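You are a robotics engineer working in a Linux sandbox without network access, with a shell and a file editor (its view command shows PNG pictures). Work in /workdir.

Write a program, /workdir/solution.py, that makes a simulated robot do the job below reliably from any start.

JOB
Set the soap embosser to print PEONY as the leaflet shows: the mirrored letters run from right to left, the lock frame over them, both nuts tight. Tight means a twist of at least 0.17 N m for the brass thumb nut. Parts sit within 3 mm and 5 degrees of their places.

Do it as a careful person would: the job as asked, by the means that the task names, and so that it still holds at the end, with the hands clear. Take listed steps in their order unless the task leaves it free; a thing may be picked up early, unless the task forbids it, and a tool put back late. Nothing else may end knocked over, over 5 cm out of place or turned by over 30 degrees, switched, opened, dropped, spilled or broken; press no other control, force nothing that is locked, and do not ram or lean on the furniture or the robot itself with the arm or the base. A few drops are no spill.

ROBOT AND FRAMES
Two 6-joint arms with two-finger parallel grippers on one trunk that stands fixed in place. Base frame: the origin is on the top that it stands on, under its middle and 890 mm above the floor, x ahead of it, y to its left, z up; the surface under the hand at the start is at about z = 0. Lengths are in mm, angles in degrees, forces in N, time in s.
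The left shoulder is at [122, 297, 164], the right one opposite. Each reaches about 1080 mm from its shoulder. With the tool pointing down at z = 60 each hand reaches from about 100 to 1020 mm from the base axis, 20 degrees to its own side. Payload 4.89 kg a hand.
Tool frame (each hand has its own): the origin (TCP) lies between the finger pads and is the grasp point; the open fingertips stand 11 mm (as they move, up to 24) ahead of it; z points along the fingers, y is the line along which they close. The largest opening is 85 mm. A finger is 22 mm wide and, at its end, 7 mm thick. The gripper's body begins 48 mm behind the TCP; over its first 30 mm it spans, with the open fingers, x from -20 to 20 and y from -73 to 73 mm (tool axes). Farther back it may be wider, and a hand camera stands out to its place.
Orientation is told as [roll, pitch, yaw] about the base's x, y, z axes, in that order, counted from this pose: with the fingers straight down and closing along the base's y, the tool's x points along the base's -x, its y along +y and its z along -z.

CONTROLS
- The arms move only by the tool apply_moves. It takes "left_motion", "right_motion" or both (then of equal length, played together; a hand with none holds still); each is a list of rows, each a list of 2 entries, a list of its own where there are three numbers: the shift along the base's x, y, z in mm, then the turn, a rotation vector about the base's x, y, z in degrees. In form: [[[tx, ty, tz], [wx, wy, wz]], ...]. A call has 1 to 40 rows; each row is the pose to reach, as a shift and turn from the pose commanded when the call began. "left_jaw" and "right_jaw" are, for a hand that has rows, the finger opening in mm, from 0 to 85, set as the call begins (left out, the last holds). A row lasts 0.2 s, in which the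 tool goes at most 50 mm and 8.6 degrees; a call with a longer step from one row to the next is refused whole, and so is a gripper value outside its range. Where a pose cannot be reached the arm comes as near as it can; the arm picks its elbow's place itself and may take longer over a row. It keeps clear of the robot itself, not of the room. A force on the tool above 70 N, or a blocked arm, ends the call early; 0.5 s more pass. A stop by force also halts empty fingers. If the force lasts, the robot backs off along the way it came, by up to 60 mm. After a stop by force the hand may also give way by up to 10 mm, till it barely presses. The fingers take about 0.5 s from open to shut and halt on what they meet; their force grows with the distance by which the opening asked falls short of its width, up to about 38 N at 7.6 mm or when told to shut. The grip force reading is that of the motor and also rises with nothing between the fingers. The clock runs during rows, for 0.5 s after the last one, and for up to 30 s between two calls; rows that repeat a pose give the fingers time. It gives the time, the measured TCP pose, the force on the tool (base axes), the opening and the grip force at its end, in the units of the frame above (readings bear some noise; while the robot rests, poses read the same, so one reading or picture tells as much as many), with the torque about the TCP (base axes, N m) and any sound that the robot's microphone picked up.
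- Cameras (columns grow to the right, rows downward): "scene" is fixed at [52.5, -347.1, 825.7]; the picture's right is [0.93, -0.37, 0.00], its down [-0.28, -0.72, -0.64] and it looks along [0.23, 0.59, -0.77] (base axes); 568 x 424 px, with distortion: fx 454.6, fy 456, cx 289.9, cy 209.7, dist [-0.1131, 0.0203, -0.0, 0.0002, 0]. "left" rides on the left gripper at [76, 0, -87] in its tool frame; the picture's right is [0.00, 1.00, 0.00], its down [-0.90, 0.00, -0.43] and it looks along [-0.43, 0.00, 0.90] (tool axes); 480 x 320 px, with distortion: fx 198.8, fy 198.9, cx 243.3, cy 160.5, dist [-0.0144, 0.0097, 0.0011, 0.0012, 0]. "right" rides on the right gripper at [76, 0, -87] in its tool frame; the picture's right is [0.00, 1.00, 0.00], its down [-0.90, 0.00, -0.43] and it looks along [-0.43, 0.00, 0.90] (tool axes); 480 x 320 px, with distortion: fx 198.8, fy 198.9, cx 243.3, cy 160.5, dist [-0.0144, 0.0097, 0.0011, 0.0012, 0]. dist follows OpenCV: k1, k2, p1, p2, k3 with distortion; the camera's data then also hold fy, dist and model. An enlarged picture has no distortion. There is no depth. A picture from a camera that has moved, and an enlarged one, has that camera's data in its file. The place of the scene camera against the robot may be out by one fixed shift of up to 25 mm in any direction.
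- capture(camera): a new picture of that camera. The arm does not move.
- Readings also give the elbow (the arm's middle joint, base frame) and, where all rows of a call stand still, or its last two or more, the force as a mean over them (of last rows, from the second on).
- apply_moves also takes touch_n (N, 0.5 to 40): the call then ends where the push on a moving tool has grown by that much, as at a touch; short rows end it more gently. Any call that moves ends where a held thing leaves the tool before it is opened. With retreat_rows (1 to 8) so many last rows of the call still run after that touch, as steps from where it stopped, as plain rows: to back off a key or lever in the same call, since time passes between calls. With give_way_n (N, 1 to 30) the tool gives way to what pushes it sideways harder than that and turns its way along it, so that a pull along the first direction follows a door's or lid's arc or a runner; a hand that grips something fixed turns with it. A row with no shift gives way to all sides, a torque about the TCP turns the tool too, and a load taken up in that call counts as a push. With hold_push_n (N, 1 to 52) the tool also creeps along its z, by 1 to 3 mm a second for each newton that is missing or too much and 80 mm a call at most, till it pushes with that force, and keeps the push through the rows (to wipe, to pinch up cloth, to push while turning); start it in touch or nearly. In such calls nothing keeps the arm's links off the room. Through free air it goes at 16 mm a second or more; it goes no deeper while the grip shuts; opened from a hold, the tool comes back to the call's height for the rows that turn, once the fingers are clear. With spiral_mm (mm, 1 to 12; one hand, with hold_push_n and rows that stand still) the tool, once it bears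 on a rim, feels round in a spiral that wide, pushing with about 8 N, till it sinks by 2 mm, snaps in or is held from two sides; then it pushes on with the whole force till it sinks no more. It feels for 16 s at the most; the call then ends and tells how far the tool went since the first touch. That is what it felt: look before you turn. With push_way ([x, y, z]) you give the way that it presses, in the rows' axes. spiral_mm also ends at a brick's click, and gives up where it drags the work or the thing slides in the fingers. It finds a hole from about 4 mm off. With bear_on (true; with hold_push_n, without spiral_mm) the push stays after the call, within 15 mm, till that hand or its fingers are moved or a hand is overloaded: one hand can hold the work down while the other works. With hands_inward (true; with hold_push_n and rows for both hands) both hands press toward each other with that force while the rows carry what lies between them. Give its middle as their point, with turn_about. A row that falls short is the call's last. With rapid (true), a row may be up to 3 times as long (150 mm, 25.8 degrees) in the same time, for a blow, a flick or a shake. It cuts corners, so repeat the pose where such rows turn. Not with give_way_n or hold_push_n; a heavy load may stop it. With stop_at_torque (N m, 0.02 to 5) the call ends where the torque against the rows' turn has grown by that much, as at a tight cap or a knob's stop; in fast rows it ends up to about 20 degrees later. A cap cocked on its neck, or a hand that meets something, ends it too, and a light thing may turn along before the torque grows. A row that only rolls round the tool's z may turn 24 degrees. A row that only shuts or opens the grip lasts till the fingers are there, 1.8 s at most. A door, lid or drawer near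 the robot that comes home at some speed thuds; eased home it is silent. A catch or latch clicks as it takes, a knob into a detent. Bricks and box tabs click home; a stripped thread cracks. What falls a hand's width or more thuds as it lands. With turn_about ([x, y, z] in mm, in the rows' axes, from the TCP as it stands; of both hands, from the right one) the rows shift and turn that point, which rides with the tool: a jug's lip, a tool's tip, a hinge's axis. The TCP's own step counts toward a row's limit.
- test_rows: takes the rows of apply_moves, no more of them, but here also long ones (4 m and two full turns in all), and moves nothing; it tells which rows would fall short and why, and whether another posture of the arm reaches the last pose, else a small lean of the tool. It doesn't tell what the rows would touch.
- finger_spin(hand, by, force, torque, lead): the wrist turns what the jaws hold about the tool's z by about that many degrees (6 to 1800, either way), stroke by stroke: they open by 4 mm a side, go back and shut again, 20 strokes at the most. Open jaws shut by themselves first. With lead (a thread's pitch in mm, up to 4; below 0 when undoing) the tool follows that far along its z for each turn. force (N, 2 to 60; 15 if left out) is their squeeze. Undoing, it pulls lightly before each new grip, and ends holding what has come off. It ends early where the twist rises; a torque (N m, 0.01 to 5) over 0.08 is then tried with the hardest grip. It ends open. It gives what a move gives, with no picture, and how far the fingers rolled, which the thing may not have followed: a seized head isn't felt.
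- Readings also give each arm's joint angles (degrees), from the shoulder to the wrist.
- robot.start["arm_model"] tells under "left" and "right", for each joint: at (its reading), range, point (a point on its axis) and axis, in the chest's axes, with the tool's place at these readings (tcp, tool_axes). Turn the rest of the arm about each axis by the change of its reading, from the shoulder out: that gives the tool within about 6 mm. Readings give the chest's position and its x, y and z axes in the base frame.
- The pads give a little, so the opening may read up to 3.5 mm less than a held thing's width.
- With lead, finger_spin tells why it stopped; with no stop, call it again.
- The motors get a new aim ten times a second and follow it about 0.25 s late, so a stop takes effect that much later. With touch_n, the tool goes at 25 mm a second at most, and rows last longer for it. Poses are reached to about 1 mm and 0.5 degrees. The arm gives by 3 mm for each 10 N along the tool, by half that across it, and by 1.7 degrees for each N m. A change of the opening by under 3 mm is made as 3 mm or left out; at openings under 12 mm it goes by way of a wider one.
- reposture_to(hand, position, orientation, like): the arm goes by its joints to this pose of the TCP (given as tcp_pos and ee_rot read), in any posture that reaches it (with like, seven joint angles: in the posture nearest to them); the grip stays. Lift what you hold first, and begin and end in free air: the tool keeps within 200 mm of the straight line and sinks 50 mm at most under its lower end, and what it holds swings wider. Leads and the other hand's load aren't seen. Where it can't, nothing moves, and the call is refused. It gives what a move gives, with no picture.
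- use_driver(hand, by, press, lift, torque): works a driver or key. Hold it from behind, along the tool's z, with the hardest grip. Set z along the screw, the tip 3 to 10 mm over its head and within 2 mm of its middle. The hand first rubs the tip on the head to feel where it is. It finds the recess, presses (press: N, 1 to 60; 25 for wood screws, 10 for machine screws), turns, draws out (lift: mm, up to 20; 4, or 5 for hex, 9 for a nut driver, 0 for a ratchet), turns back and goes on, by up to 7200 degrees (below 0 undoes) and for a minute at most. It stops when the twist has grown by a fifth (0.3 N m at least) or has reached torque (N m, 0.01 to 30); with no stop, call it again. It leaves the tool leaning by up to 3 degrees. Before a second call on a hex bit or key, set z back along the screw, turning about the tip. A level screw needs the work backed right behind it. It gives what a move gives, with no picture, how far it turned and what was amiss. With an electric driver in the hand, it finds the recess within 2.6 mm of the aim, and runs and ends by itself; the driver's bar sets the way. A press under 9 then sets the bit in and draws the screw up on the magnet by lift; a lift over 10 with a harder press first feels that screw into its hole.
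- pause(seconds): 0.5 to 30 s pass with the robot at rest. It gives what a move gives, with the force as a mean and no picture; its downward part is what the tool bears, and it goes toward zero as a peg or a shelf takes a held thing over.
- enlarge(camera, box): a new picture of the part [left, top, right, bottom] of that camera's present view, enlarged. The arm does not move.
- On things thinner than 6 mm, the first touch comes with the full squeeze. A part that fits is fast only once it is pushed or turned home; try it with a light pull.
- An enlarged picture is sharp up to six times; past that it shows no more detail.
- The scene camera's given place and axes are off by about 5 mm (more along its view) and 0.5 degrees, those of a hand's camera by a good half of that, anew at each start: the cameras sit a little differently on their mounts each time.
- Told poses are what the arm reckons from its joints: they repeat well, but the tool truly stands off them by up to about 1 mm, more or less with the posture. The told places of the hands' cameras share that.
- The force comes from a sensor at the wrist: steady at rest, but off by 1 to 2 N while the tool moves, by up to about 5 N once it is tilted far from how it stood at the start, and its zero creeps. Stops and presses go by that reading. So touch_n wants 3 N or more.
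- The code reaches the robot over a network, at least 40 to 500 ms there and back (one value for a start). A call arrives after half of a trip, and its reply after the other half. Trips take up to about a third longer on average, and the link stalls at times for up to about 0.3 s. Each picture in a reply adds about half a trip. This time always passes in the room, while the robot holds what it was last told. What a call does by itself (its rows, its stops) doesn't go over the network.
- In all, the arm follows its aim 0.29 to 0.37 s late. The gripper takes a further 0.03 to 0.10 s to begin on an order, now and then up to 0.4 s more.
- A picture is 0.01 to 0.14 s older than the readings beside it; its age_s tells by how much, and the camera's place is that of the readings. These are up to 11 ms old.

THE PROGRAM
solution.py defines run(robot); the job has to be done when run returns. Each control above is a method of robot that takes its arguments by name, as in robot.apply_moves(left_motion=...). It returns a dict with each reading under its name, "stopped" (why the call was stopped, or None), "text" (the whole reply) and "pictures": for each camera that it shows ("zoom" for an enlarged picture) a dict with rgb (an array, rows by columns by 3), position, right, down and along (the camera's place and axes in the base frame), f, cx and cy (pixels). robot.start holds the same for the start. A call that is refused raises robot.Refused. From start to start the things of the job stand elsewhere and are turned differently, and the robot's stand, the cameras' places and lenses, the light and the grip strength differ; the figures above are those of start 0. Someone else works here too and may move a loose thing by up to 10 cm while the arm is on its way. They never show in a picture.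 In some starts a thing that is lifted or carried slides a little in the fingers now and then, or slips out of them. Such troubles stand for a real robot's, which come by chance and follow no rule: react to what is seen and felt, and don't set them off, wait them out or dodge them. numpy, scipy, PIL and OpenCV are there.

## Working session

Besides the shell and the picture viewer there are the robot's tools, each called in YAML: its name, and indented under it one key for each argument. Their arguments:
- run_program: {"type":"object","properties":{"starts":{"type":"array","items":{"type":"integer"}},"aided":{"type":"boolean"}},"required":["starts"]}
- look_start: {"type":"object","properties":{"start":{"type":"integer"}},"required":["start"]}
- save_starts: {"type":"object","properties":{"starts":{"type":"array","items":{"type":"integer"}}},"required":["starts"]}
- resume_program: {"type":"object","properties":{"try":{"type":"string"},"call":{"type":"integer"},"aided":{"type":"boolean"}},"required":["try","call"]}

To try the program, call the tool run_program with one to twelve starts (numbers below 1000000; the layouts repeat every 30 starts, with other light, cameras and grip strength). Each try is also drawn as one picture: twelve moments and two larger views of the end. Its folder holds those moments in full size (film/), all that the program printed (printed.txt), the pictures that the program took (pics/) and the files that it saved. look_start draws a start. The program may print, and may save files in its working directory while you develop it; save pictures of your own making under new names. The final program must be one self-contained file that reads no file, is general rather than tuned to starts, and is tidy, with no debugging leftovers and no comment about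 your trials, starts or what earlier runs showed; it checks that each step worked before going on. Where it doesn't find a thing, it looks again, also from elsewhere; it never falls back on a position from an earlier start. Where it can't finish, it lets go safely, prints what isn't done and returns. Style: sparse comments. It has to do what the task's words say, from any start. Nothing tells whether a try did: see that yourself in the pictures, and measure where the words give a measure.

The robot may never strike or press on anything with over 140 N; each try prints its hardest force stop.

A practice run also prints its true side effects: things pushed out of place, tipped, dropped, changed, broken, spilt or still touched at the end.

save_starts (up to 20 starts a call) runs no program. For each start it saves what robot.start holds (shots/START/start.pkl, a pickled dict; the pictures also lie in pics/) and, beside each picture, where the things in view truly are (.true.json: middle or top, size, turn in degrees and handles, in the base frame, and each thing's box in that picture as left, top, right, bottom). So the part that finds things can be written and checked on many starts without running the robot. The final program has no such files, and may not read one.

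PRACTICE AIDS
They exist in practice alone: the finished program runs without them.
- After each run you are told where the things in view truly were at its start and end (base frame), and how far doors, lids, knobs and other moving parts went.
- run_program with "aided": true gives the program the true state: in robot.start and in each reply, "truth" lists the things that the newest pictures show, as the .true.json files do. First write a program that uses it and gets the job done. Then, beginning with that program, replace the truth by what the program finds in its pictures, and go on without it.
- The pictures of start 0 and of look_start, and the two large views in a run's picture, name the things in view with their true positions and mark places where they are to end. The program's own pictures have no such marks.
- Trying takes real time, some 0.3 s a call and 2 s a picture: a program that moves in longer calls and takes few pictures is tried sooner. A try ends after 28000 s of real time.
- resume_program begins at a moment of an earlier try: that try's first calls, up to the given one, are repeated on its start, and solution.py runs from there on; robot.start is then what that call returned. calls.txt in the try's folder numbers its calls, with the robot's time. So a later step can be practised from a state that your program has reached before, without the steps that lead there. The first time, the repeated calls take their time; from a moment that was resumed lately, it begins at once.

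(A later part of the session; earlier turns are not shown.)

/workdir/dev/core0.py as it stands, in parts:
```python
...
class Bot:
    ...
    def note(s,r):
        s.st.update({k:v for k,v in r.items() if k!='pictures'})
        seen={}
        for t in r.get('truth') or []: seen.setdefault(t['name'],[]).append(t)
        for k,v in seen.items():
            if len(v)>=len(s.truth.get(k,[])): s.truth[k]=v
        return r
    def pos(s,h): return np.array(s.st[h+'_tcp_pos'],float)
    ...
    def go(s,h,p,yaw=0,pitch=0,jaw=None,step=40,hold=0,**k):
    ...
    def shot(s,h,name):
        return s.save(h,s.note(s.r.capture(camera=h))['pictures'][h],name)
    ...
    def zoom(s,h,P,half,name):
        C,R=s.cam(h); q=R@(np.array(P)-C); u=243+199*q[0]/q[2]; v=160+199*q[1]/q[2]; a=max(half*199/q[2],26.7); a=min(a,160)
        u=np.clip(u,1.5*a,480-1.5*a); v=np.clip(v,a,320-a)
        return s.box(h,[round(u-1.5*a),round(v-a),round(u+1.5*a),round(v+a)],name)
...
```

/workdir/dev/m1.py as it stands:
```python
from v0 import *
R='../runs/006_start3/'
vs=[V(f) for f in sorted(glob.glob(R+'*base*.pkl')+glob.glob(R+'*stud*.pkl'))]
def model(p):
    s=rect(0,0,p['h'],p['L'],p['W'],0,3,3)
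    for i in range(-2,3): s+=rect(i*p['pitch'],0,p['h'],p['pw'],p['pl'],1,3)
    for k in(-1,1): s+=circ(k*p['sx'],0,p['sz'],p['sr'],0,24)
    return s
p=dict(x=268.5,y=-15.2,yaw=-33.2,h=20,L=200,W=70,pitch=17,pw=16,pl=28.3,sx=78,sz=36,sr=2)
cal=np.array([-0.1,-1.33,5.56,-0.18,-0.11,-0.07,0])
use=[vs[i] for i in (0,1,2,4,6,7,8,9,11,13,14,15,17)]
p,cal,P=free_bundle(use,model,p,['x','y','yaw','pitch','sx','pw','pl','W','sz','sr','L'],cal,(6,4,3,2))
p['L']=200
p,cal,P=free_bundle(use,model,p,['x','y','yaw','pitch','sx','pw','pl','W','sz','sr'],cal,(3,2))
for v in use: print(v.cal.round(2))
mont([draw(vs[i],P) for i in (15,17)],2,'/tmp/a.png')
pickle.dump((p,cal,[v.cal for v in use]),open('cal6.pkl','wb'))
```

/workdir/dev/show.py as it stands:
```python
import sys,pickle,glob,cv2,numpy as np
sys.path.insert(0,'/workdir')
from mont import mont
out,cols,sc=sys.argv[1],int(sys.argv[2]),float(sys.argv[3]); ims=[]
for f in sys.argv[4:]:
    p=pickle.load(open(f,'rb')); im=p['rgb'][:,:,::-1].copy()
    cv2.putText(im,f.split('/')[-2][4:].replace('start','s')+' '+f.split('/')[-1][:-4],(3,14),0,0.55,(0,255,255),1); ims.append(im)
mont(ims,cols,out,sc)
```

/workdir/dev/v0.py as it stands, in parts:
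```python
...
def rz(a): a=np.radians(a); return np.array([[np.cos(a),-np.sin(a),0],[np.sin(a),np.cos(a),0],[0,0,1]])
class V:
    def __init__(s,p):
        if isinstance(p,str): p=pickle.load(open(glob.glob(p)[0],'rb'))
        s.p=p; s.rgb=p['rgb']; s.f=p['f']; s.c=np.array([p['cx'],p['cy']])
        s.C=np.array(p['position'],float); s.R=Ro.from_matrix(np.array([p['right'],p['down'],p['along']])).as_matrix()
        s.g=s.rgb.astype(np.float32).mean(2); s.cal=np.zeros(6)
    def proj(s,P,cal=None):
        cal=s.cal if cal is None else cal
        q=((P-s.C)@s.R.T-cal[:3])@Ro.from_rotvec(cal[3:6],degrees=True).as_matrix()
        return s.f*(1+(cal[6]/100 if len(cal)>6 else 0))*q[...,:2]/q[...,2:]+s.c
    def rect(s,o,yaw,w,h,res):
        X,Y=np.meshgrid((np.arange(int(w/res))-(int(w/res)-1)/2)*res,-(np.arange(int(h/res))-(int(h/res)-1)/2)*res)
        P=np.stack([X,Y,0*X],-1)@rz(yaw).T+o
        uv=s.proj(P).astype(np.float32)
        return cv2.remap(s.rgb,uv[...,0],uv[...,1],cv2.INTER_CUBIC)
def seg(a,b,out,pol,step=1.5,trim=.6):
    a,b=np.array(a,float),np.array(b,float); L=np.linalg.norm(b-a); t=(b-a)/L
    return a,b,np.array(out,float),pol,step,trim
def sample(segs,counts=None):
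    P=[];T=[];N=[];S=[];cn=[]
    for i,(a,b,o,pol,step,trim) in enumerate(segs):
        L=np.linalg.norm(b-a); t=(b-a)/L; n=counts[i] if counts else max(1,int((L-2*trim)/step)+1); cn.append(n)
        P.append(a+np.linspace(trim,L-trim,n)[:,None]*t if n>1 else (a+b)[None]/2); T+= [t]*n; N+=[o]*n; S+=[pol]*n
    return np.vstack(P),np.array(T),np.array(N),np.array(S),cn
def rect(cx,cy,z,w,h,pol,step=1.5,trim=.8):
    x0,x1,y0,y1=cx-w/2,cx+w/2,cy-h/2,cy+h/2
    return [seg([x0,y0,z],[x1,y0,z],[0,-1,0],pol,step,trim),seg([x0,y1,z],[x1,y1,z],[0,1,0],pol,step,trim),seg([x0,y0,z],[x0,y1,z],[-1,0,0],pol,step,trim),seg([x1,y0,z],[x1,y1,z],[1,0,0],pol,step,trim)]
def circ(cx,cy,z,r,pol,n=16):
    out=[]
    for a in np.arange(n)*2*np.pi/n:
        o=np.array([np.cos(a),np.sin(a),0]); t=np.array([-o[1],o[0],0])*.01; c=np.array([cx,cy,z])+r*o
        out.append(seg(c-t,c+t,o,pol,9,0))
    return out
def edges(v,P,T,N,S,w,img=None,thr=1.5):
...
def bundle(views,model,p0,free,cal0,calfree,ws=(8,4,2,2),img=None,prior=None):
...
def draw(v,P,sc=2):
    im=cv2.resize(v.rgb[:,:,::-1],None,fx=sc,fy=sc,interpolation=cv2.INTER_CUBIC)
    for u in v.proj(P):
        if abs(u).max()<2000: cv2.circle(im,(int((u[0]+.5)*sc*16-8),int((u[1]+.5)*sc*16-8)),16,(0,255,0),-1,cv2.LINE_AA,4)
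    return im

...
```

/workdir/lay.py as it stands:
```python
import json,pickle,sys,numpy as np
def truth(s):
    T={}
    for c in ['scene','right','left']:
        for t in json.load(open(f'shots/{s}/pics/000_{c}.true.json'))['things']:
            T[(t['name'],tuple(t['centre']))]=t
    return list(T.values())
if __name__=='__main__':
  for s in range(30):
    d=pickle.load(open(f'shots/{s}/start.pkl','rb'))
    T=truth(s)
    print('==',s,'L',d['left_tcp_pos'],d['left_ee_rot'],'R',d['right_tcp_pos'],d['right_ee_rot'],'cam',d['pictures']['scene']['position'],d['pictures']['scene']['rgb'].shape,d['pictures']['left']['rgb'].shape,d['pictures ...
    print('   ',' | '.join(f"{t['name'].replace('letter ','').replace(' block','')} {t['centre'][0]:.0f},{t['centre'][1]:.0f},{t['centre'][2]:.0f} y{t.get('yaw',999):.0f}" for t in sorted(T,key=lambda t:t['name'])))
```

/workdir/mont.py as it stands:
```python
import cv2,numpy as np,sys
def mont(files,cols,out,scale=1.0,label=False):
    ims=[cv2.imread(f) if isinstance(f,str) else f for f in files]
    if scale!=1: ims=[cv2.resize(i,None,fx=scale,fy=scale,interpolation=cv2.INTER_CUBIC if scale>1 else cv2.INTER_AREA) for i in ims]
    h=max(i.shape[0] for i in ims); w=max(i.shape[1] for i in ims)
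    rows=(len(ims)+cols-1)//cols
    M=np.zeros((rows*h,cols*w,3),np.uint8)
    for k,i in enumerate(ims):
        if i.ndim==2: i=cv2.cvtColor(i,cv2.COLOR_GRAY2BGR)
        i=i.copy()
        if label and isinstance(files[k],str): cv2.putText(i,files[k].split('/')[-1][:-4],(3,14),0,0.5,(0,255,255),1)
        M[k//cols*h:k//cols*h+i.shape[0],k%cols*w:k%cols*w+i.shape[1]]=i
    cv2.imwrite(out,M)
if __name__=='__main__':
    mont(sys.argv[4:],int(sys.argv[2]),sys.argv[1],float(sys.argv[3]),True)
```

View /tmp/a.png

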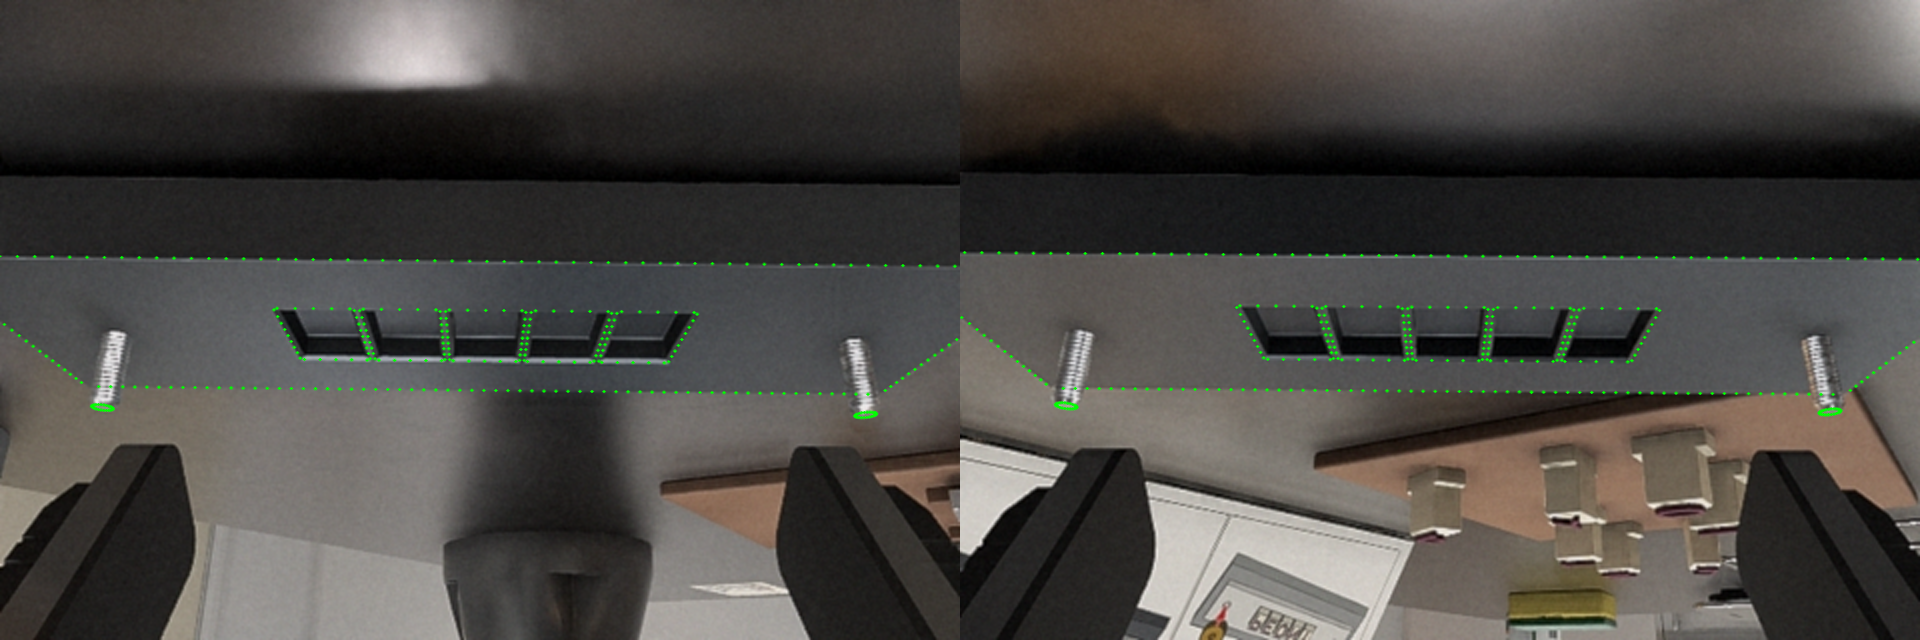

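```bash
cd /workdir/dev; cat > m2.py <<'E'
from v0 import *
for s in range(0,30,5):
    d=pickle.load(open(f'../shots/{s}/start.pkl','rb')); print([(p['f'],p['fy'],p['cx'],p['cy'],p['dist'][:2].tolist()) for k,p in d['pictures'].items() if k!='scene'])
R='../runs/006_start3/'
def reg(a,b):
    a,b=V(R+a+'*'),V(R+b+'*')
    k=a.f/b.f; M=np.array([[k,0,a.c[0]-k*b.c[0]],[0,k,a.c[1]-k*b.c[1]]],np.float32)
    W=M.copy()
    cc,W=cv2.findTransformECC(cv2.GaussianBlur(b.g,(0,0),.6/k),a.g,W,cv2.MOTION_AFFINE,(3,200,1e-7),None,1)
    ctr=np.array([239.5,159.5,1]); print(a.f,b.f,b.c,'cc',round(cc,4),'scale',(np.diag(W[:,:2])/k).round(4),'shift px of a',(W@ctr-M@ctr).round(2),' expected by half-pixel',round(.5*k-.5,2))
reg('001','002');reg('008','009');reg('010','011');reg('016','017');reg('018','019');reg('034','035');reg('034','036');reg('034','037')
E
python3 m2.py; cd ..; R=runs/006_start3;  python3 dev/show.py /tmp/a.png 4 1 $R/*top_*.pkl $R/03[4-8]*.pkl $R/000* $R/020* $R/033*
```

```text
[(198.8, 198.9, 243.3, 160.5, [-0.0144, 0.0097]), (198.8, 198.9, 243.3, 160.5, [-0.0144, 0.0097])]
[(198.8, 198.9, 243.3, 160.5, [-0.0144, 0.0097]), (198.8, 198.9, 243.3, 160.5, [-0.0144, 0.0097])]
[(198.8, 198.9, 243.3, 160.5, [-0.0144, 0.0097]), (198.8, 198.9, 243.3, 160.5, [-0.0144, 0.0097])]
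[(198.8, 198.9, 243.3, 160.5, [-0.0144, 0.0097]), (198.8, 198.9, 243.3, 160.5, [-0.0144, 0.0097])]
[(198.8, 198.9, 243.3, 160.5, [-0.0144, 0.0097]), (198.8, 198.9, 243.3, 160.5, [-0.0144, 0.0097])]
[(198.8, 198.9, 243.3, 160.5, [-0.0144, 0.0097]), (198.8, 198.9, 243.3, 160.5, [-0.0144, 0.0097])]
448.9 1058.6 [247.1 162.7] cc 0.9825 scale [1.0003 0.9999] shift px of a [-0.55 -0.29]  expected by half-pixel -0.29
281.0 1024.2 [239.  206.5] cc 0.9735 scale [1.0002 1.0002] shift px of a [-0.34 -0.22]  expected by half-pixel -0.36
279.9 1024.2 [234.  206.5] cc 0.9891 scale [1.0007 1.0025] shift px of a [-0.24 -0.24]  expected by half-pixel -0.36
405.5 1175.8 [-285.5   68.5] cc 0.9751 scale [0.999  1.0041] shift px of a [-0.28 -0.18]  expected by half-pixel -0.33
405.4 1172.2 [769.3  80.4] cc 0.9784 scale [0.9806 0.9976] shift px of a [-0.47 -0.43]  expected by half-pixel -0.33
447.0 1039.2 [488.3 165.7] cc 0.998 scale [0.999  1.0016] shift px of a [-0.29 -0.17]  expected by half-pixel -0.28
447.0 1177.6 [ 81.6 168.9] cc 0.9948 scale [1.0021 1.0049] shift px of a [-0.29 -0.22]  expected by half-pixel -0.31
447.0 1190.2 [295.9 166. ] cc 0.9961 scale [1.0049 1.0019] shift px of a [-0.46 -0.34]  expected by half-pixel -0.31
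```

View /tmp/a.png

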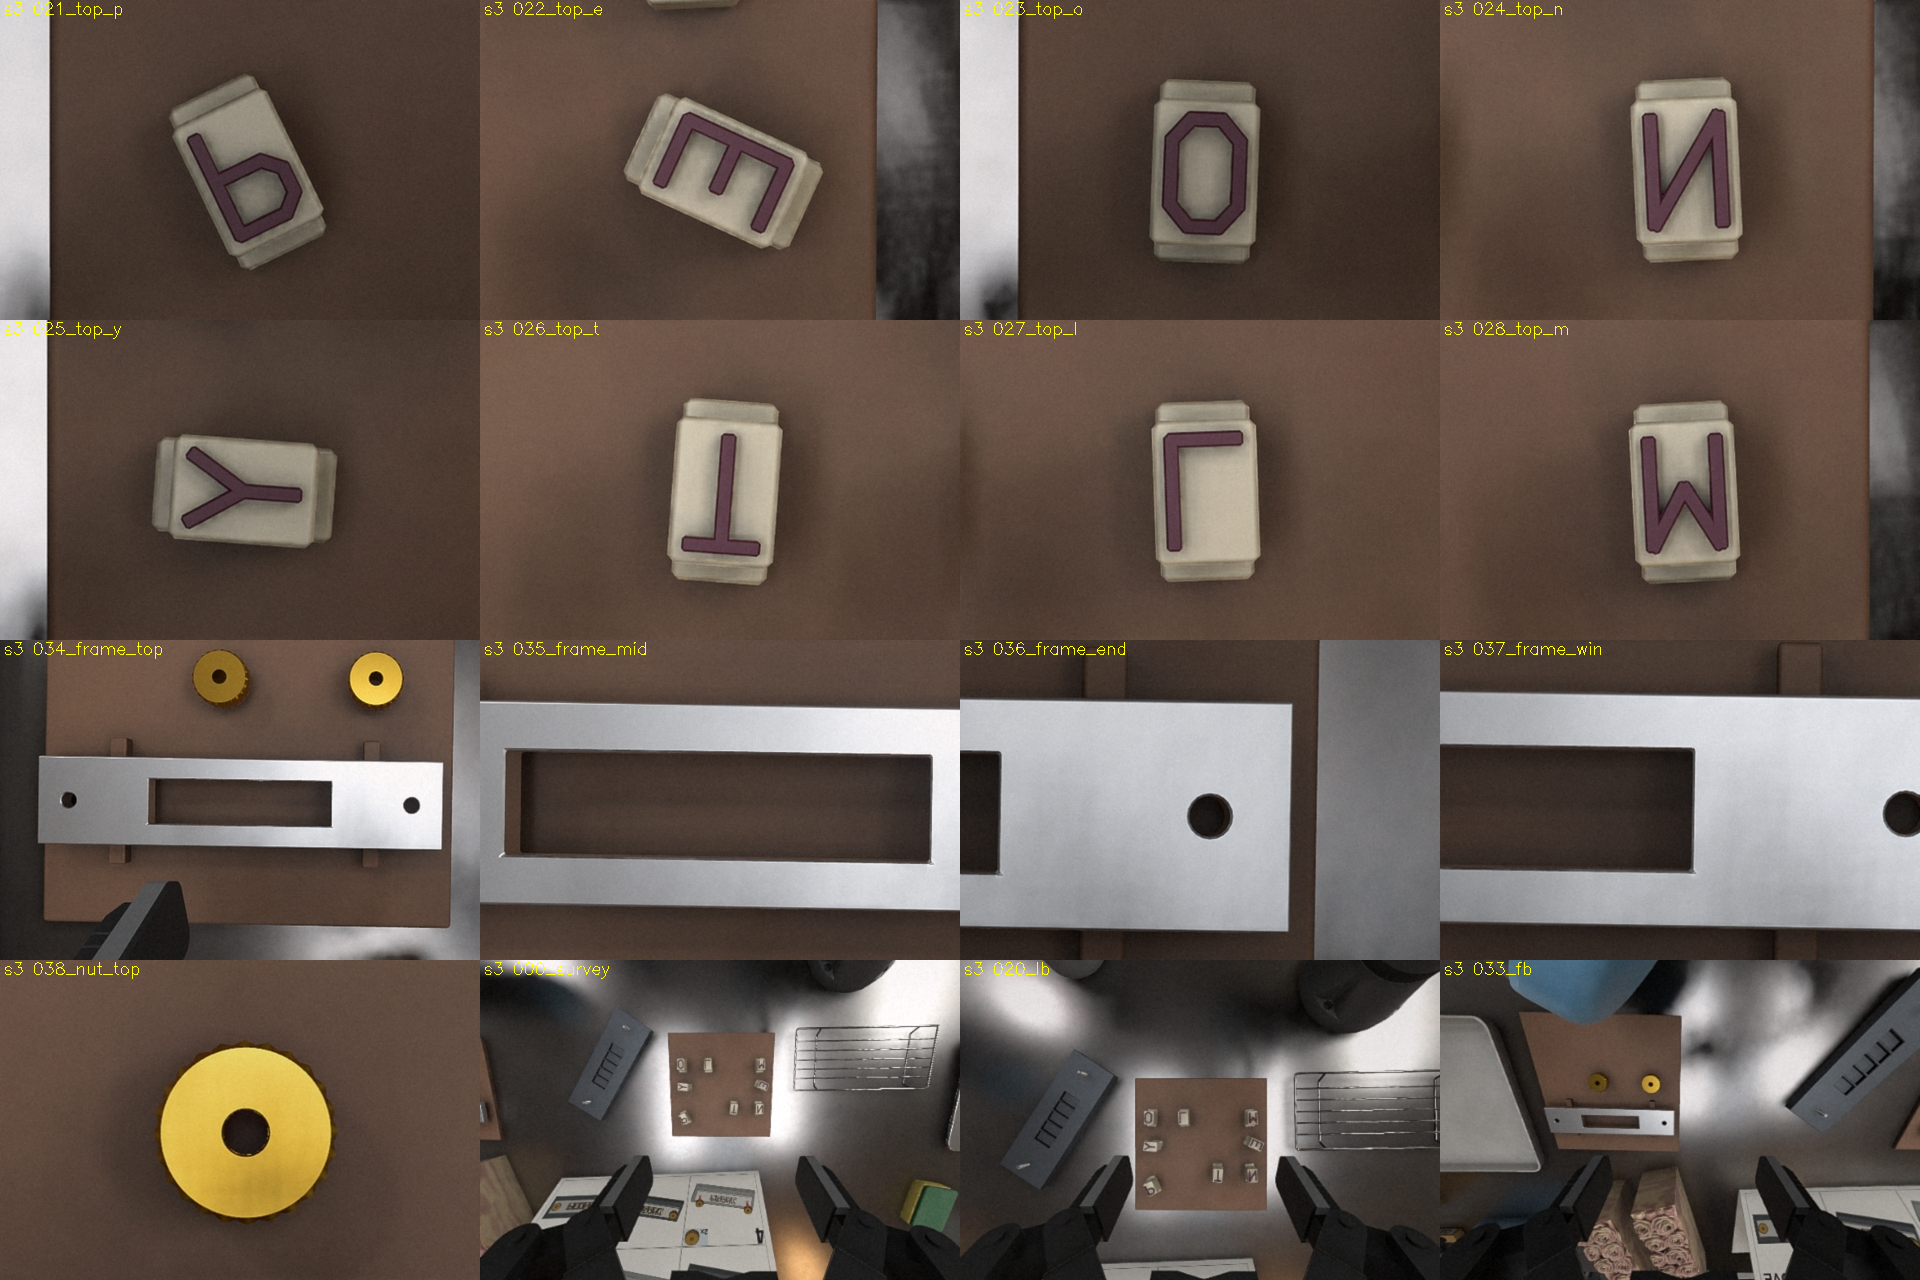

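```bash
cd /workdir/dev; sed -i "s/s.c=np.array(\[p\['cx'\],p\['cy'\]\])/s.c=np.array([p['cx'],p['cy']])-.5/" v0.py; python3 m1.py | head -2; cat > m3.py <<'E'
from v0 import *
R='../runs/006_start3/'
p,cal,_=pickle.load(open('cal6.pkl','rb'))
vs=[V(R+f'0{n}*') for n in (26,29,30,31,32)]
def model(p):
    s=rect(0,0,p['bh'],p['bw'],p['bl'],-1,1.,1.5)
    g=p['g']; h=p['gh']
    s+=[seg([k*g,-5,h],[k*g,4,h],[k,0,0],1,1) for k in(-1,1)]
    s+=[seg([-4,p['gy']+g,h],[4,p['gy']+g,h],[0,1,0],1,1),seg([-4,p['gy']-g,h],[-1.5,p['gy']-g,h],[0,-1,0],1,1),seg([1.5,p['gy']-g,h],[4,p['gy']-g,h],[0,-1,0],1,1)]
    return s
q=dict(x=345,y=219,yaw=-94,z=8,bh=25,bw=14,bl=19,g=.9,gh=27,gy=7)
for v in vs: v.cal=cal
P=sample(model(q))[0]@rz(-94).T+[345,219,8]
def grid(v):
    ims=[]
    return ims
# side faces rectified: vertical planes
def plane(v,o,ax,ay,w,h,res=.08):
    X,Y=np.meshgrid((np.arange(int(w/res))-(int(w/res)-1)/2)*res,-(np.arange(int(h/res))-(int(h/res)-1)/2)*res)
    uv=v.proj(np.array(o)+X[...,None]*ax+Y[...,None]*ay).astype(np.float32)
    im=cv2.remap(v.rgb,uv[...,0],uv[...,1],cv2.INTER_CUBIC)[:,:,::-1].copy(); im=np.clip(im*1.5,0,255).astype(np.uint8)
    for k in range(-20,21):
        x=int(round(k/res+(im.shape[1]-1)/2)); y=int(round(-k/res+(im.shape[0]-1)/2))
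        for j in range(-20,21):
            yy=int(round(-j/res+(im.shape[0]-1)/2))
            cv2.circle(im,(x,yy),1 if k%5==0 and j%5==0 else 0,(0,255,0) if k%5==0 and j%5==0 else (255,255,0),-1)
    return im
Rb=rz(-94); c=np.array([345.3,218.8,8])
ims=[plane(vs[2],c+Rb@[-7,0,15],Rb@[0,1,0],[0,0,1],32,36),plane(vs[4],c+Rb@[7,0,15],Rb@[0,1,0],[0,0,1],32,36),plane(vs[1],c+Rb@[0,-9.5,15],Rb@[1,0,0],[0,0,1],32,36),plane(vs[3],c+Rb@[0,9.5,15],Rb@[1,0,0],[0,0,1],32,36)]
for n in range(21,29):
    v=V(R+f'0{n}*'); v.cal=cal; ch='peonytlm'[n-21]; t=v.p['truth'][f'letter {ch} block'][0]; Rb=rz(t['yaw'])
    ims.append(plane(v,[t['centre'][0],t['centre'][1],34.8],Rb@[1,0,0],Rb@[0,1,0],20,26,.055))
mont(ims,4,'/tmp/a.png')
E
python3 m3.py
```

```text
{'x': 268.76, 'y': -15.26, 'yaw': -33.13, 'pitch': 16.94, 'sx': 77.81, 'pw': 15.88, 'pl': 28.23, 'W': 69.73, 'sz': 36.32, 'sr': 2.0, 'L': 199.14} [-0.28 -0.83  5.34  0.07 -0.14 -0.26  0.62] med 0.12 3010 D [0.35 0.33 0.86 0.09 0.09 0.04]
{'x': 268.61, 'y': -15.39, 'yaw': -33.2, 'pitch': 17.01, 'sx': 78.13, 'pw': 15.94, 'pl': 28.35, 'W': 70.01, 'sz': 36.31, 'sr': 2.0} [-0.19 -1.04  4.63  0.05 -0.18 -0.19  0.61] med 0.13 3044 D [0.25 0.28 0.68 0.09 0.09 0.03]
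```

View /tmp/a.png

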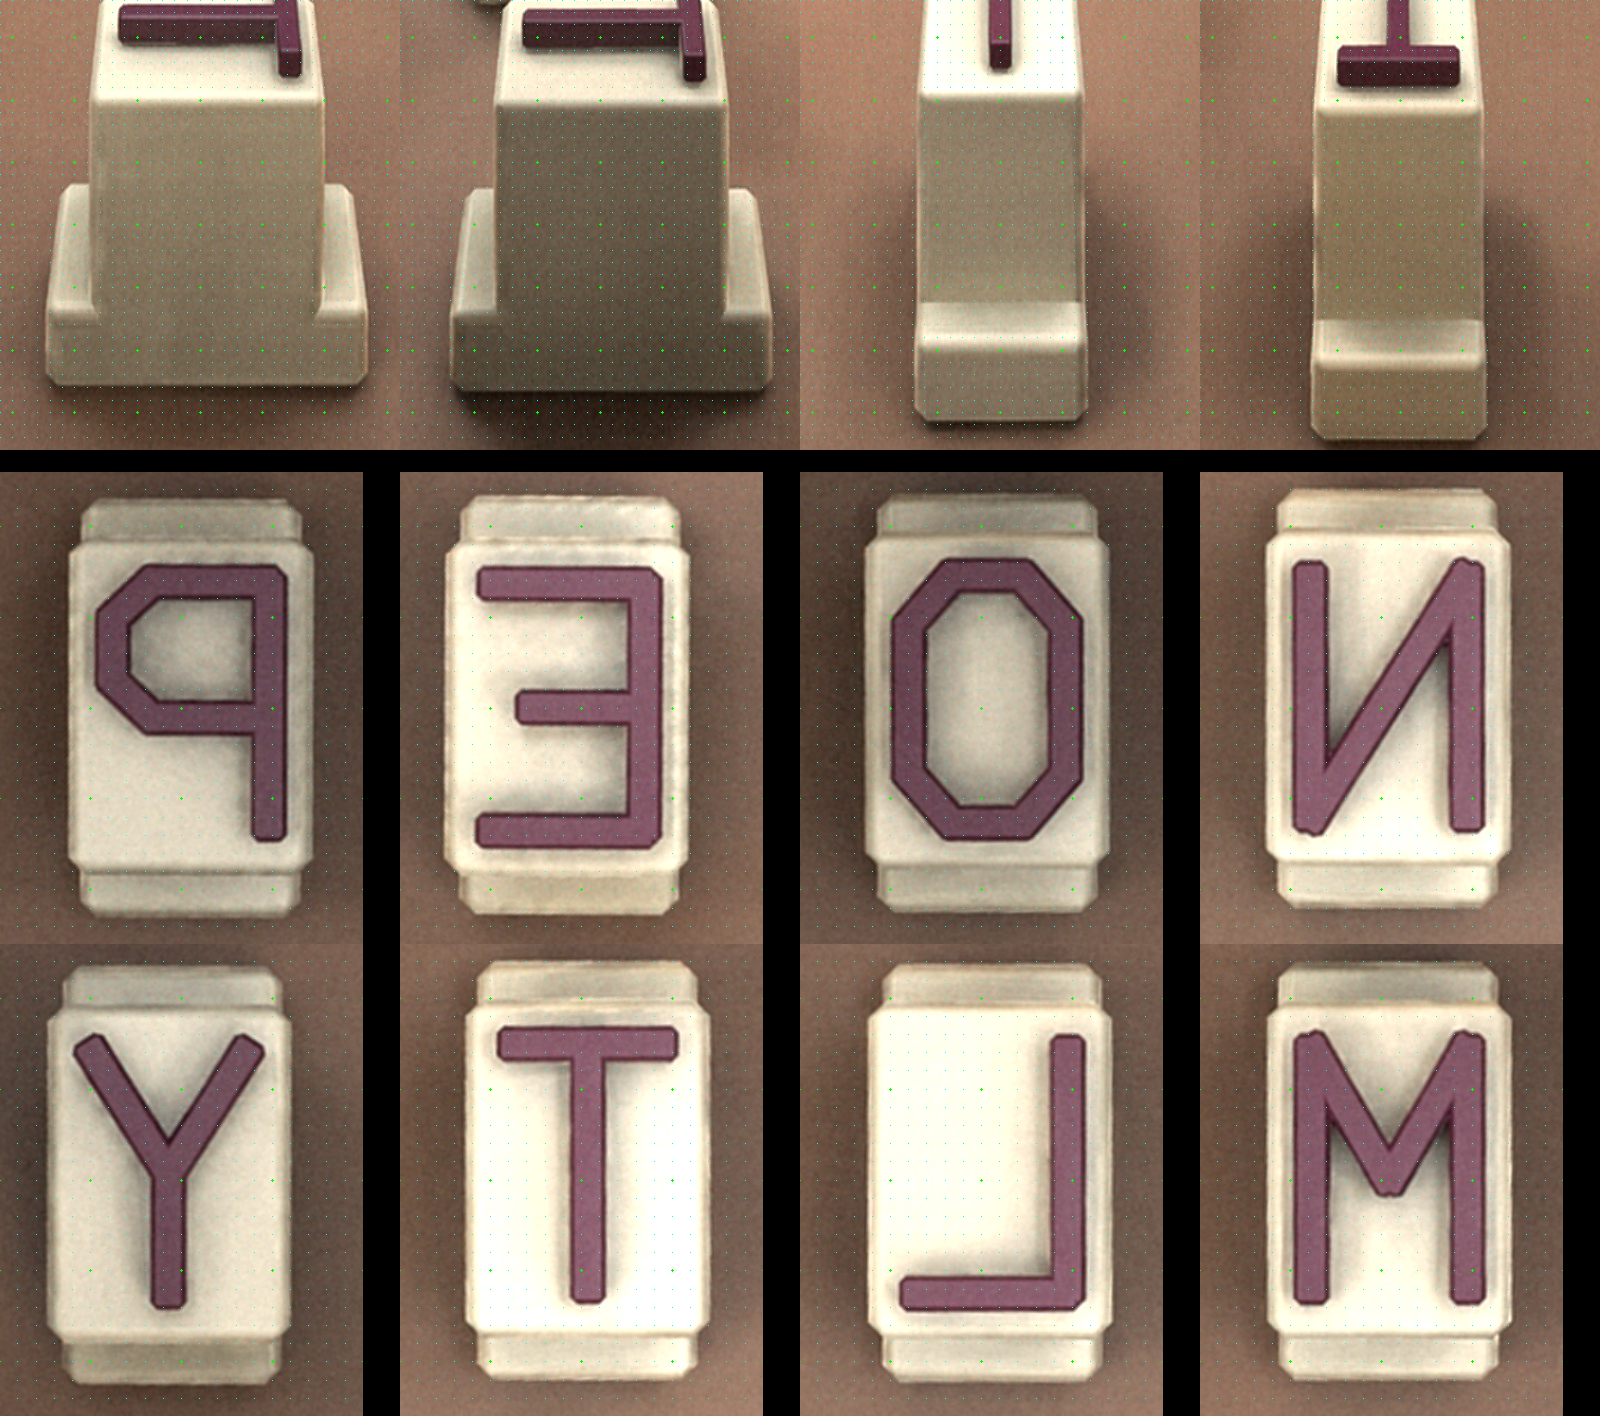

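```bash
cd /workdir/dev; cat > m4.py <<'E'
from v0 import *
R='../runs/006_start3/'
pb,cal,cals=pickle.load(open('cal6.pkl','rb'))
# frame
vs=[V(R+f'0{n}*') for n in (34,35,36,37)]
def fm(p):
    s=rect(0,0,p['h'],p['L'],p['W'],-1,3,2)+rect(0,0,p['h'],p['wl'],p['ww'],1,2,1.5)
    for k in(-1,1): s+=circ(k*p['hx'],0,p['h'],p['hr'],1,24)
    return s
p=dict(x=351,y=-356,yaw=-91,h=23,L=184,W=40,wl=84,ww=21,hx=78,hr=3.8)
p,c,P=bundle(vs,fm,p,['x','y','yaw','h'],cal,False,(10,6,4))
p,c,P=bundle(vs,fm,p,['x','y','yaw','h','W','wl','ww','hx','hr'],cal,False,(4,3,2))
vs=[V(R+f'0{n}*') for n in (38,39)]
def nm(p): return circ(0,0,p['h'],p['R'],-1,48)+circ(0,0,p['h'],p['r'],1,24)
p=dict(x=295,y=-294,yaw=0,h=23,R=12,r=3.3)
p,c,P=bundle(vs[:1],nm,p,['x','y','R','r'],cal,False,(10,6,4,2))
p,c,P=bundle(vs,nm,p,['x','y','h','R','r'],cal,False,(10,6,4,2))
def plane(v,o,ax,ay,w,h,res=.08,gain=1.5):
    X,Y=np.meshgrid((np.arange(int(w/res))-(int(w/res)-1)/2)*res,-(np.arange(int(h/res))-(int(h/res)-1)/2)*res)
    uv=v.proj(np.array(o)+X[...,None]*ax+Y[...,None]*ay).astype(np.float32)
    im=cv2.remap(v.rgb,uv[...,0],uv[...,1],cv2.INTER_CUBIC)[:,:,::-1].copy(); im=np.clip(im*gain,0,255).astype(np.uint8)
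    for k in range(-20,21):
        x=int(round(k/res+(im.shape[1]-1)/2))
        for j in range(-20,21):
            yy=int(round(-j/res+(im.shape[0]-1)/2))
            cv2.circle(im,(x,yy),1 if k%5==0 and j%5==0 else 0,(0,255,0) if k%5==0 and j%5==0 else (255,255,0),-1)
    return im
ims=[plane(vs[1],[p['x']-12.4,p['y'],p['h']-5],[0,-1,0],[0,0,1],30,30,gain=2.5)]
v=V(R+'009*'); v.cal=cals[6]; Rb=rz(pb['yaw']); o=np.array([pb['x'],pb['y'],20])
s=np.sign(((v.C-o)@Rb)[1])
ims.append(plane(v,o+Rb@[0,-s*13.5,0],Rb@[1,0,0],[0,0,1],20,16,.04,2.5))
v=V(R+'016*'); v.cal=cals[11]; s=np.sign(((v.C-o)@Rb)[1])
ims.append(plane(v,o+Rb@[0,-s*13.5,0],Rb@[1,0,0],[0,0,1],20,16,.04,2.5))
ims.append(plane(v,o+Rb@[0,s*35,-10],Rb@[1,0,0],[0,0,1],30,30,.08,2.5))
v=V(R+'005*'); v.cal=cals[3]
ims.append(plane(v,o,Rb@[1,0,0],Rb@[0,1,0],20,32,.05,2.))
mont(ims,5,'/tmp/a.png',.8)
# block
vs=[V(R+f'0{n}*') for n in (26,29,30,31,32)]
def bmodel(p,C):
    out=[];r=p['r']
    for hx,hy,z0,z1,foot in((p['w']/2,p['bl']/2,p['fh'],p['bh'],0),(p['w']/2,p['fl']/2,0,p['fh'],1)):
        c=np.array([0,0,(z0+z1)/2]); h=np.array([hx,hy,(z1-z0)/2]); E=np.eye(3)
        for a in range(3):
            i,j=[k for k in range(3) if k!=a]
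            for si in(-1,1):
                for sj in(-1,1):
                    n1,n2=si*E[i],sj*E[j]; m=c+n1*(h[i]-r)+n2*(h[j]-r); d=C-m
                    out.append((foot,a,n1,n2,m,h[a]-1.5,d))
    return out
def model_for(v,p0):
    C=(v.C-[p0['x'],p0['y'],8])@rz(p0['yaw'])
    keep=[]
    for k,(foot,a,n1,n2,m,hl,d) in enumerate(bmodel(p0,C)):
        sil=(d@n1>0)!=(d@n2>0)
        if not sil: continue
        if not foot and n2[2]<0: continue
        if foot and a==1 and n2[2]>0: continue
        if foot and a==1 and d@n1<0: continue
        if foot and d[1]*m[1]<-200 : continue
        keep.append(k)
    def f(p):
        M=bmodel(p,C); s=[]
        for k in keep:
            foot,a,n1,n2,m,hl,d=M[k]; t=np.eye(3)[a]; n=np.cross(t,d); n/=np.linalg.norm(n); n*=np.sign(n@(n1+n2)); q=m+n*p['r']
            s.append(seg(q-t*hl,q+t*hl,n,-1,.7,0))
        for (A,B,o) in (([p['g'],-6],[p['g'],4.5],[1,0]),([-p['g'],-6],[-p['g'],4.5],[-1,0]),([-4,p['gy']+p['g']],[4,p['gy']+p['g']],[0,1])):
            z=p['bh'] if (C[:2]-A)@o>0 else p['gh']
            s.append(seg(A+[z],B+[z],o+[0],1,.7,0))
        return s
    return f
p=dict(x=345.3,y=218.8,yaw=-94,w=13.6,bl=19,fl=26,fh=6,bh=24,r=.7,g=.95,gy=6.8,gh=27)
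D=np.zeros((5,3)); free=['w','bl','fl','bh','g','gy','gh','yaw']
for w in (10,6,4,3,2):
    fs=[model_for(v,p) for v in vs]; cn=[sample(f(p))[4] for f in fs]
    def W(i,p,d):
        P,T,N,S,_=sample(fs[i](p),cn[i]); Rb=rz(p['yaw']); return P@Rb.T+[p['x'],p['y'],8]+d,T@Rb.T,N@Rb.T,S
    for v in vs: v.cal=cal
    E=[edges(v,*W(i,p,D[i]),w,v.rgb[...,1].astype(np.float32)) for i,v in enumerate(vs)]
    fr=free if w<7 else []
    def res(x):
        q=dict(p); q.update(zip(fr,x)); D=x[len(fr):].reshape(5,3)
        return np.concatenate([((v.proj(W(i,q,D[i])[0])-e)*n).sum(1)[ok] for i,(v,(e,n,ok)) in enumerate(zip(vs,E))]+[(D-D.mean(0)).ravel()*3])
    r=least_squares(res,np.r_[[p[k] for k in fr],D.ravel()],loss='cauchy',f_scale=.6); p.update(zip(fr,r.x)); D=r.x[len(fr):].reshape(5,3)
print({k:round(float(p[k]),2) for k in free},D.round(2),np.median(abs(r.fun)))
a=cv2.imread('/tmp/a.png'); b=np.hstack([draw(v,W(i,p,D[i])[0])[:,220:730] for i,v in enumerate(vs) if i!=3]); b=cv2.resize(b,(a.shape[1],int(b.shape[0]*a.shape[1]/b.shape[1])))
cv2.imwrite('/tmp/a.png',np.vstack([a,b]))
E
python3 m4.py
```

```text
{'x': 351.17, 'y': -356.34, 'yaw': -91.08, 'h': 22.21} [-0.19 -1.04  4.63  0.05 -0.18 -0.19  0.61] med 0.52 674
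{'x': 351.03, 'y': -356.36, 'yaw': -91.06, 'h': 22.24, 'W': 39.3, 'wl': 84.03, 'ww': 21.44, 'hx': 78.19, 'hr': 3.91} [-0.19 -1.04  4.63  0.05 -0.18 -0.19  0.61] med 0.2 674
{'x': 295.42, 'y': -294.26, 'R': 11.78, 'r': 3.35} [-0.19 -1.04  4.63  0.05 -0.18 -0.19  0.61] med 0.04 72
{'x': 295.42, 'y': -294.27, 'h': 23.57, 'R': 11.73, 'r': 3.33} [-0.19 -1.04  4.63  0.05 -0.18 -0.19  0.61] med 0.06 144
{'w': 13.64, 'bl': 19.04, 'fl': 26.02, 'bh': 23.15, 'g': 0.97, 'gy': 6.77, 'gh': 25.71, 'yaw': -93.97} [[ 0.35 -0.2   1.88]
 [ 0.81 -0.12  1.61]
 [ 0.54 -0.13  1.54]
 [ 0.64  0.07  1.52]
 [ 0.88 -0.24  1.32]] 0.11516413665768245
```

View /tmp/a.png

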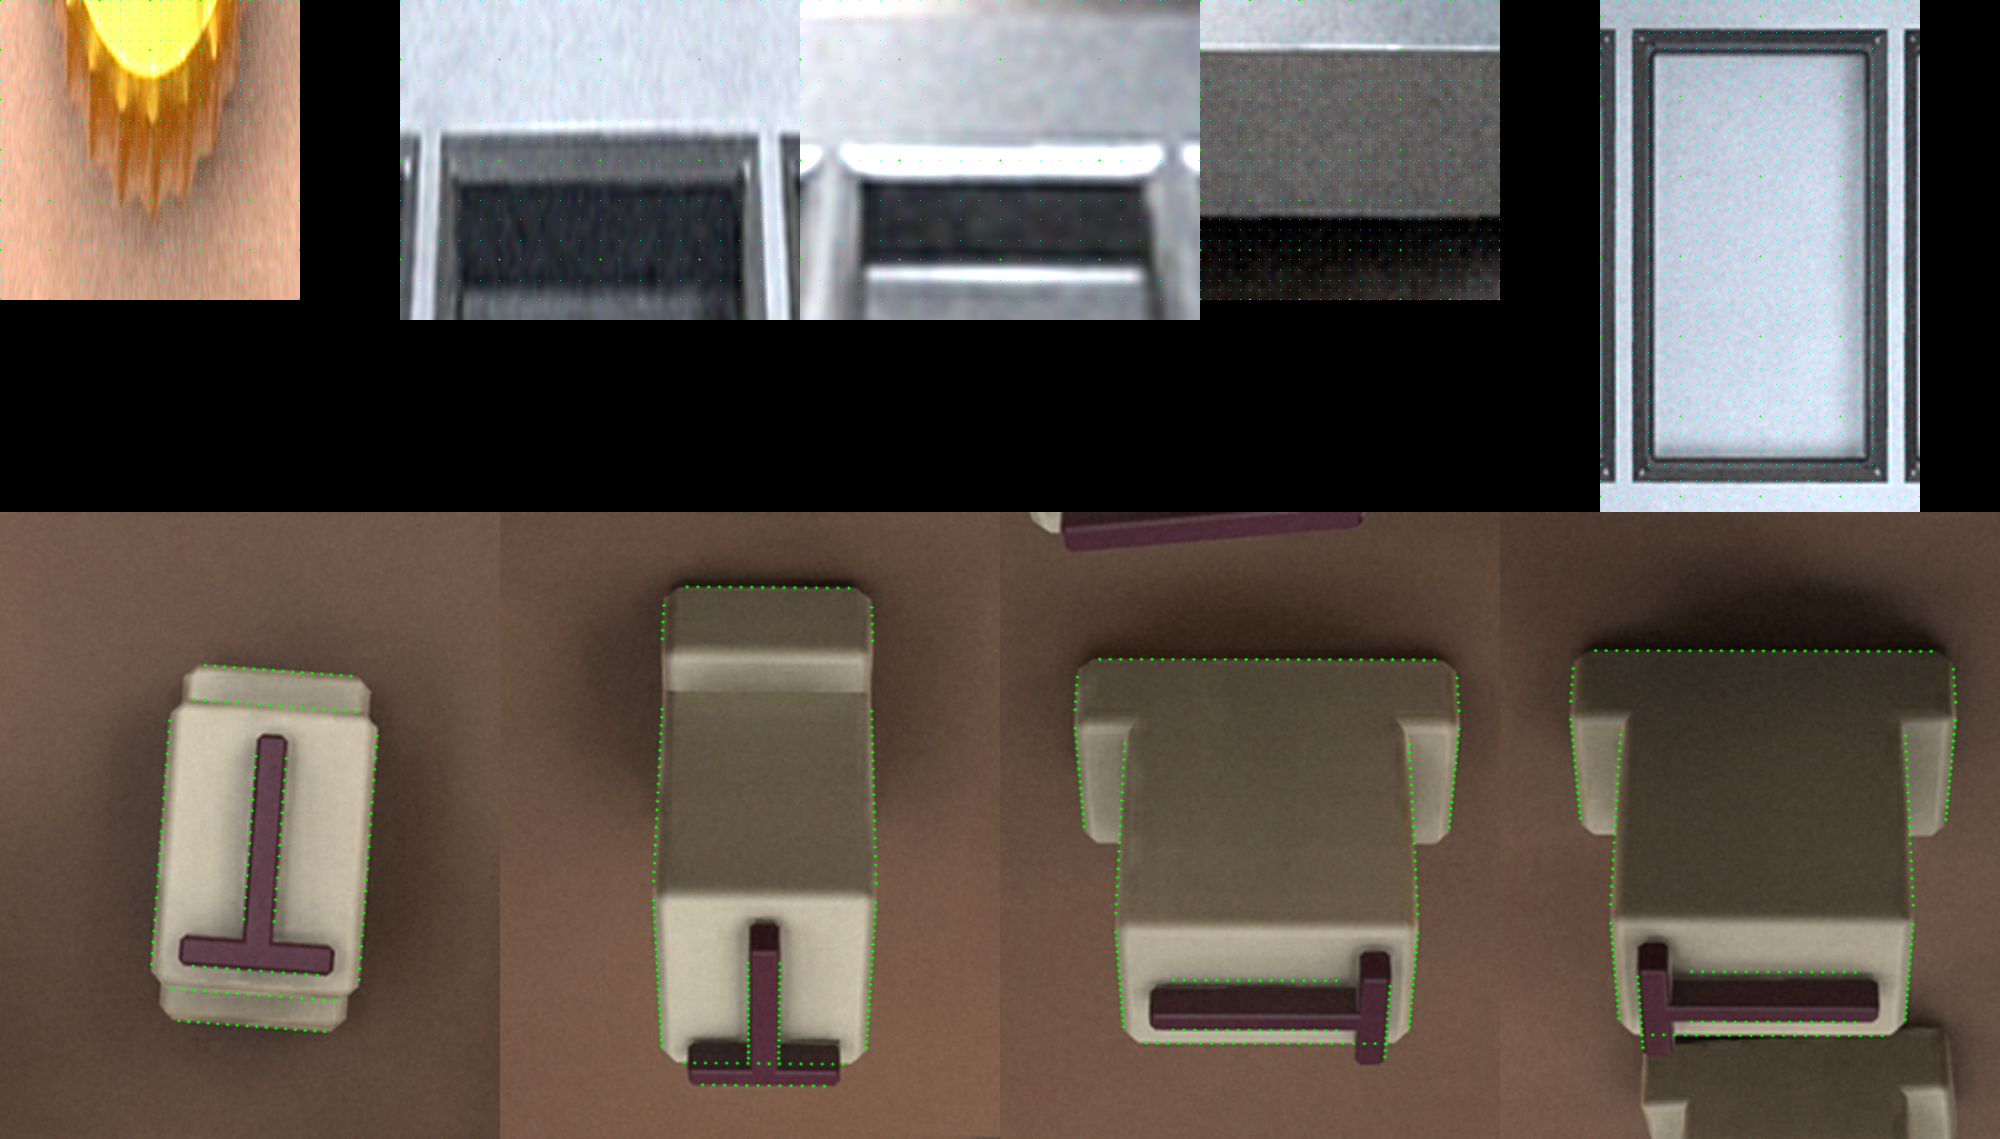

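```bash
cd /workdir; cat > dev/clear.py <<'E'
import sys; sys.path.insert(0,'/workdir')
from lay import truth
import numpy as np
def rz(a): a=np.radians(a); return np.array([[np.cos(a),-np.sin(a)],[np.sin(a),np.cos(a)]])
out=[]
for s in range(30):
    B=[t for t in truth(s) if t['name'].endswith('block')]
    for b in B:
        ch=b['name'].split()[1]
        if ch not in 'peony': continue
        pts=[]
        for o in B:
            if o is b: continue
            X,Y=np.meshgrid(np.linspace(-6.8,6.8,15),np.linspace(-9.5,9.5,20))
            pts.append((np.c_[X.ravel(),Y.ravel()]@rz(o['yaw']).T+o['centre'][:2]-np.array(b['centre'][:2]))@rz(b['yaw']))
        P=np.vstack(pts); r=[]
        for off in(-3,3):
            dx=np.maximum(abs(P[:,0]-off)-11,0); dy=np.maximum(abs(abs(P[:,1])-17.5)-4,0)
            r.append(np.hypot(dx,dy).min())
        out.append((round(min(r),1),round(max(r),1),s,ch))
print(sorted(out)[:14])
E
python3 dev/clear.py; cd dev; cat > e2.py <<'E'
def run(robot):
    b=Bot(robot); L='left'
    def rep(tag,r): print(tag,r['stopped'],r['left_tcp_pos'],r['left_ee_rot'],r['left_force'],r['left_finger_gap'],r['left_gripper_force'],r['t'])
    b.go(L,b.pos(L)*[1,1,0]+[0,0,330]); b.go(L,[330,30,200],0,0)
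    r=robot.test_rows(left_motion=[[[-80,430,-150],[0,0,0]],[[-180,400,-150],[0,0,0]],[[-80,430,-150],[0,0,170]]]); print({k:v for k,v in r.items() if k!='truth'})
    tgt=np.array([380,20,60.])
    rep('a',b.go(L,tgt))
    for i in range(3): rep('fix',b.go(L,tgt,hold=1))
    for d in ([.3,0,0],[0,.3,0],[-.6,0,0],[0,0,.3]):
        tgt=tgt+d; print(tgt); rep('small',b.go(L,tgt,hold=1))
    rep('yaw',b.go(L,tgt,.4,hold=1))
    for jaw in (85,40,25,19):
        rep('jaw',b.go(L,[380,20,35],jaw=jaw,hold=3))
        rep('touch',b.go(L,[380,20,5],step=1,touch_n=4))
        rep('rest',b.note(robot.pause(seconds=.5)))
        b.go(L,[380,20,35])
    c,y=b.T('letter o block'); c=c+[.4,0,0]
    b.go(L,[380,20,100]); b.go(L,[c[0],c[1],100],y+90,jaw=28); b.zoom(L,c,25,'pre')
    rep('down',b.go(L,[c[0],c[1],41.5],y+90,step=15,touch_n=6)); b.zoom(L,c,22,'around')
    r=b.go(L,b.pos(L),y+90,jaw=0,hold=2); rep('shut',r); print(r['text']); b.zoom(L,c,22,'shut')
    rep('up',b.go(L,[c[0],c[1],80],y+90,step=15)); b.zoom(L,c+[0,0,39],22,'held'); b.shot(L,'full')
    rep('down',b.go(L,[c[0],c[1],46],y+90,step=15)); rep('down',b.go(L,[c[0],c[1],38],y+90,step=.7,touch_n=4))
    rep('open',b.go(L,b.pos(L),y+90,jaw=28,hold=2)); b.go(L,[c[0],c[1],100],y+90)
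E
cat core0.py e2.py > ../solution.py
```

```text
[(np.float64(3.5), np.float64(8.9), 9, 'y'), (np.float64(4.2), np.float64(8.2), 17, 'y'), (np.float64(4.8), np.float64(4.8), 4, 'o'), (np.float64(5.1), np.float64(10.7), 26, 'o'), (np.float64(5.4), np.float64(6.5), 24, 'e'), (np.float64(6.2), np.float64(12.2), 3, 'e'), (np.float64(6.6), np.float64(12.4), 4, 'e'), (np.float64(6.7), np.float64(12.7), 13, 'y'), (np.float64(6.8), np.float64(7.5), 12, 'n'), (np.float64(7.0), np.float64(7.0), 2, 'p'), (np.float64(7.0), np.float64(8.0), 4, 'n'), (np.float64(7.0), np.float64(11.0), 15, 'y'), (np.float64(7.1), np.float64(12.4), 2, 'o'), (np.float64(7.7), np.float64(8.2), 10, 'p')]
```

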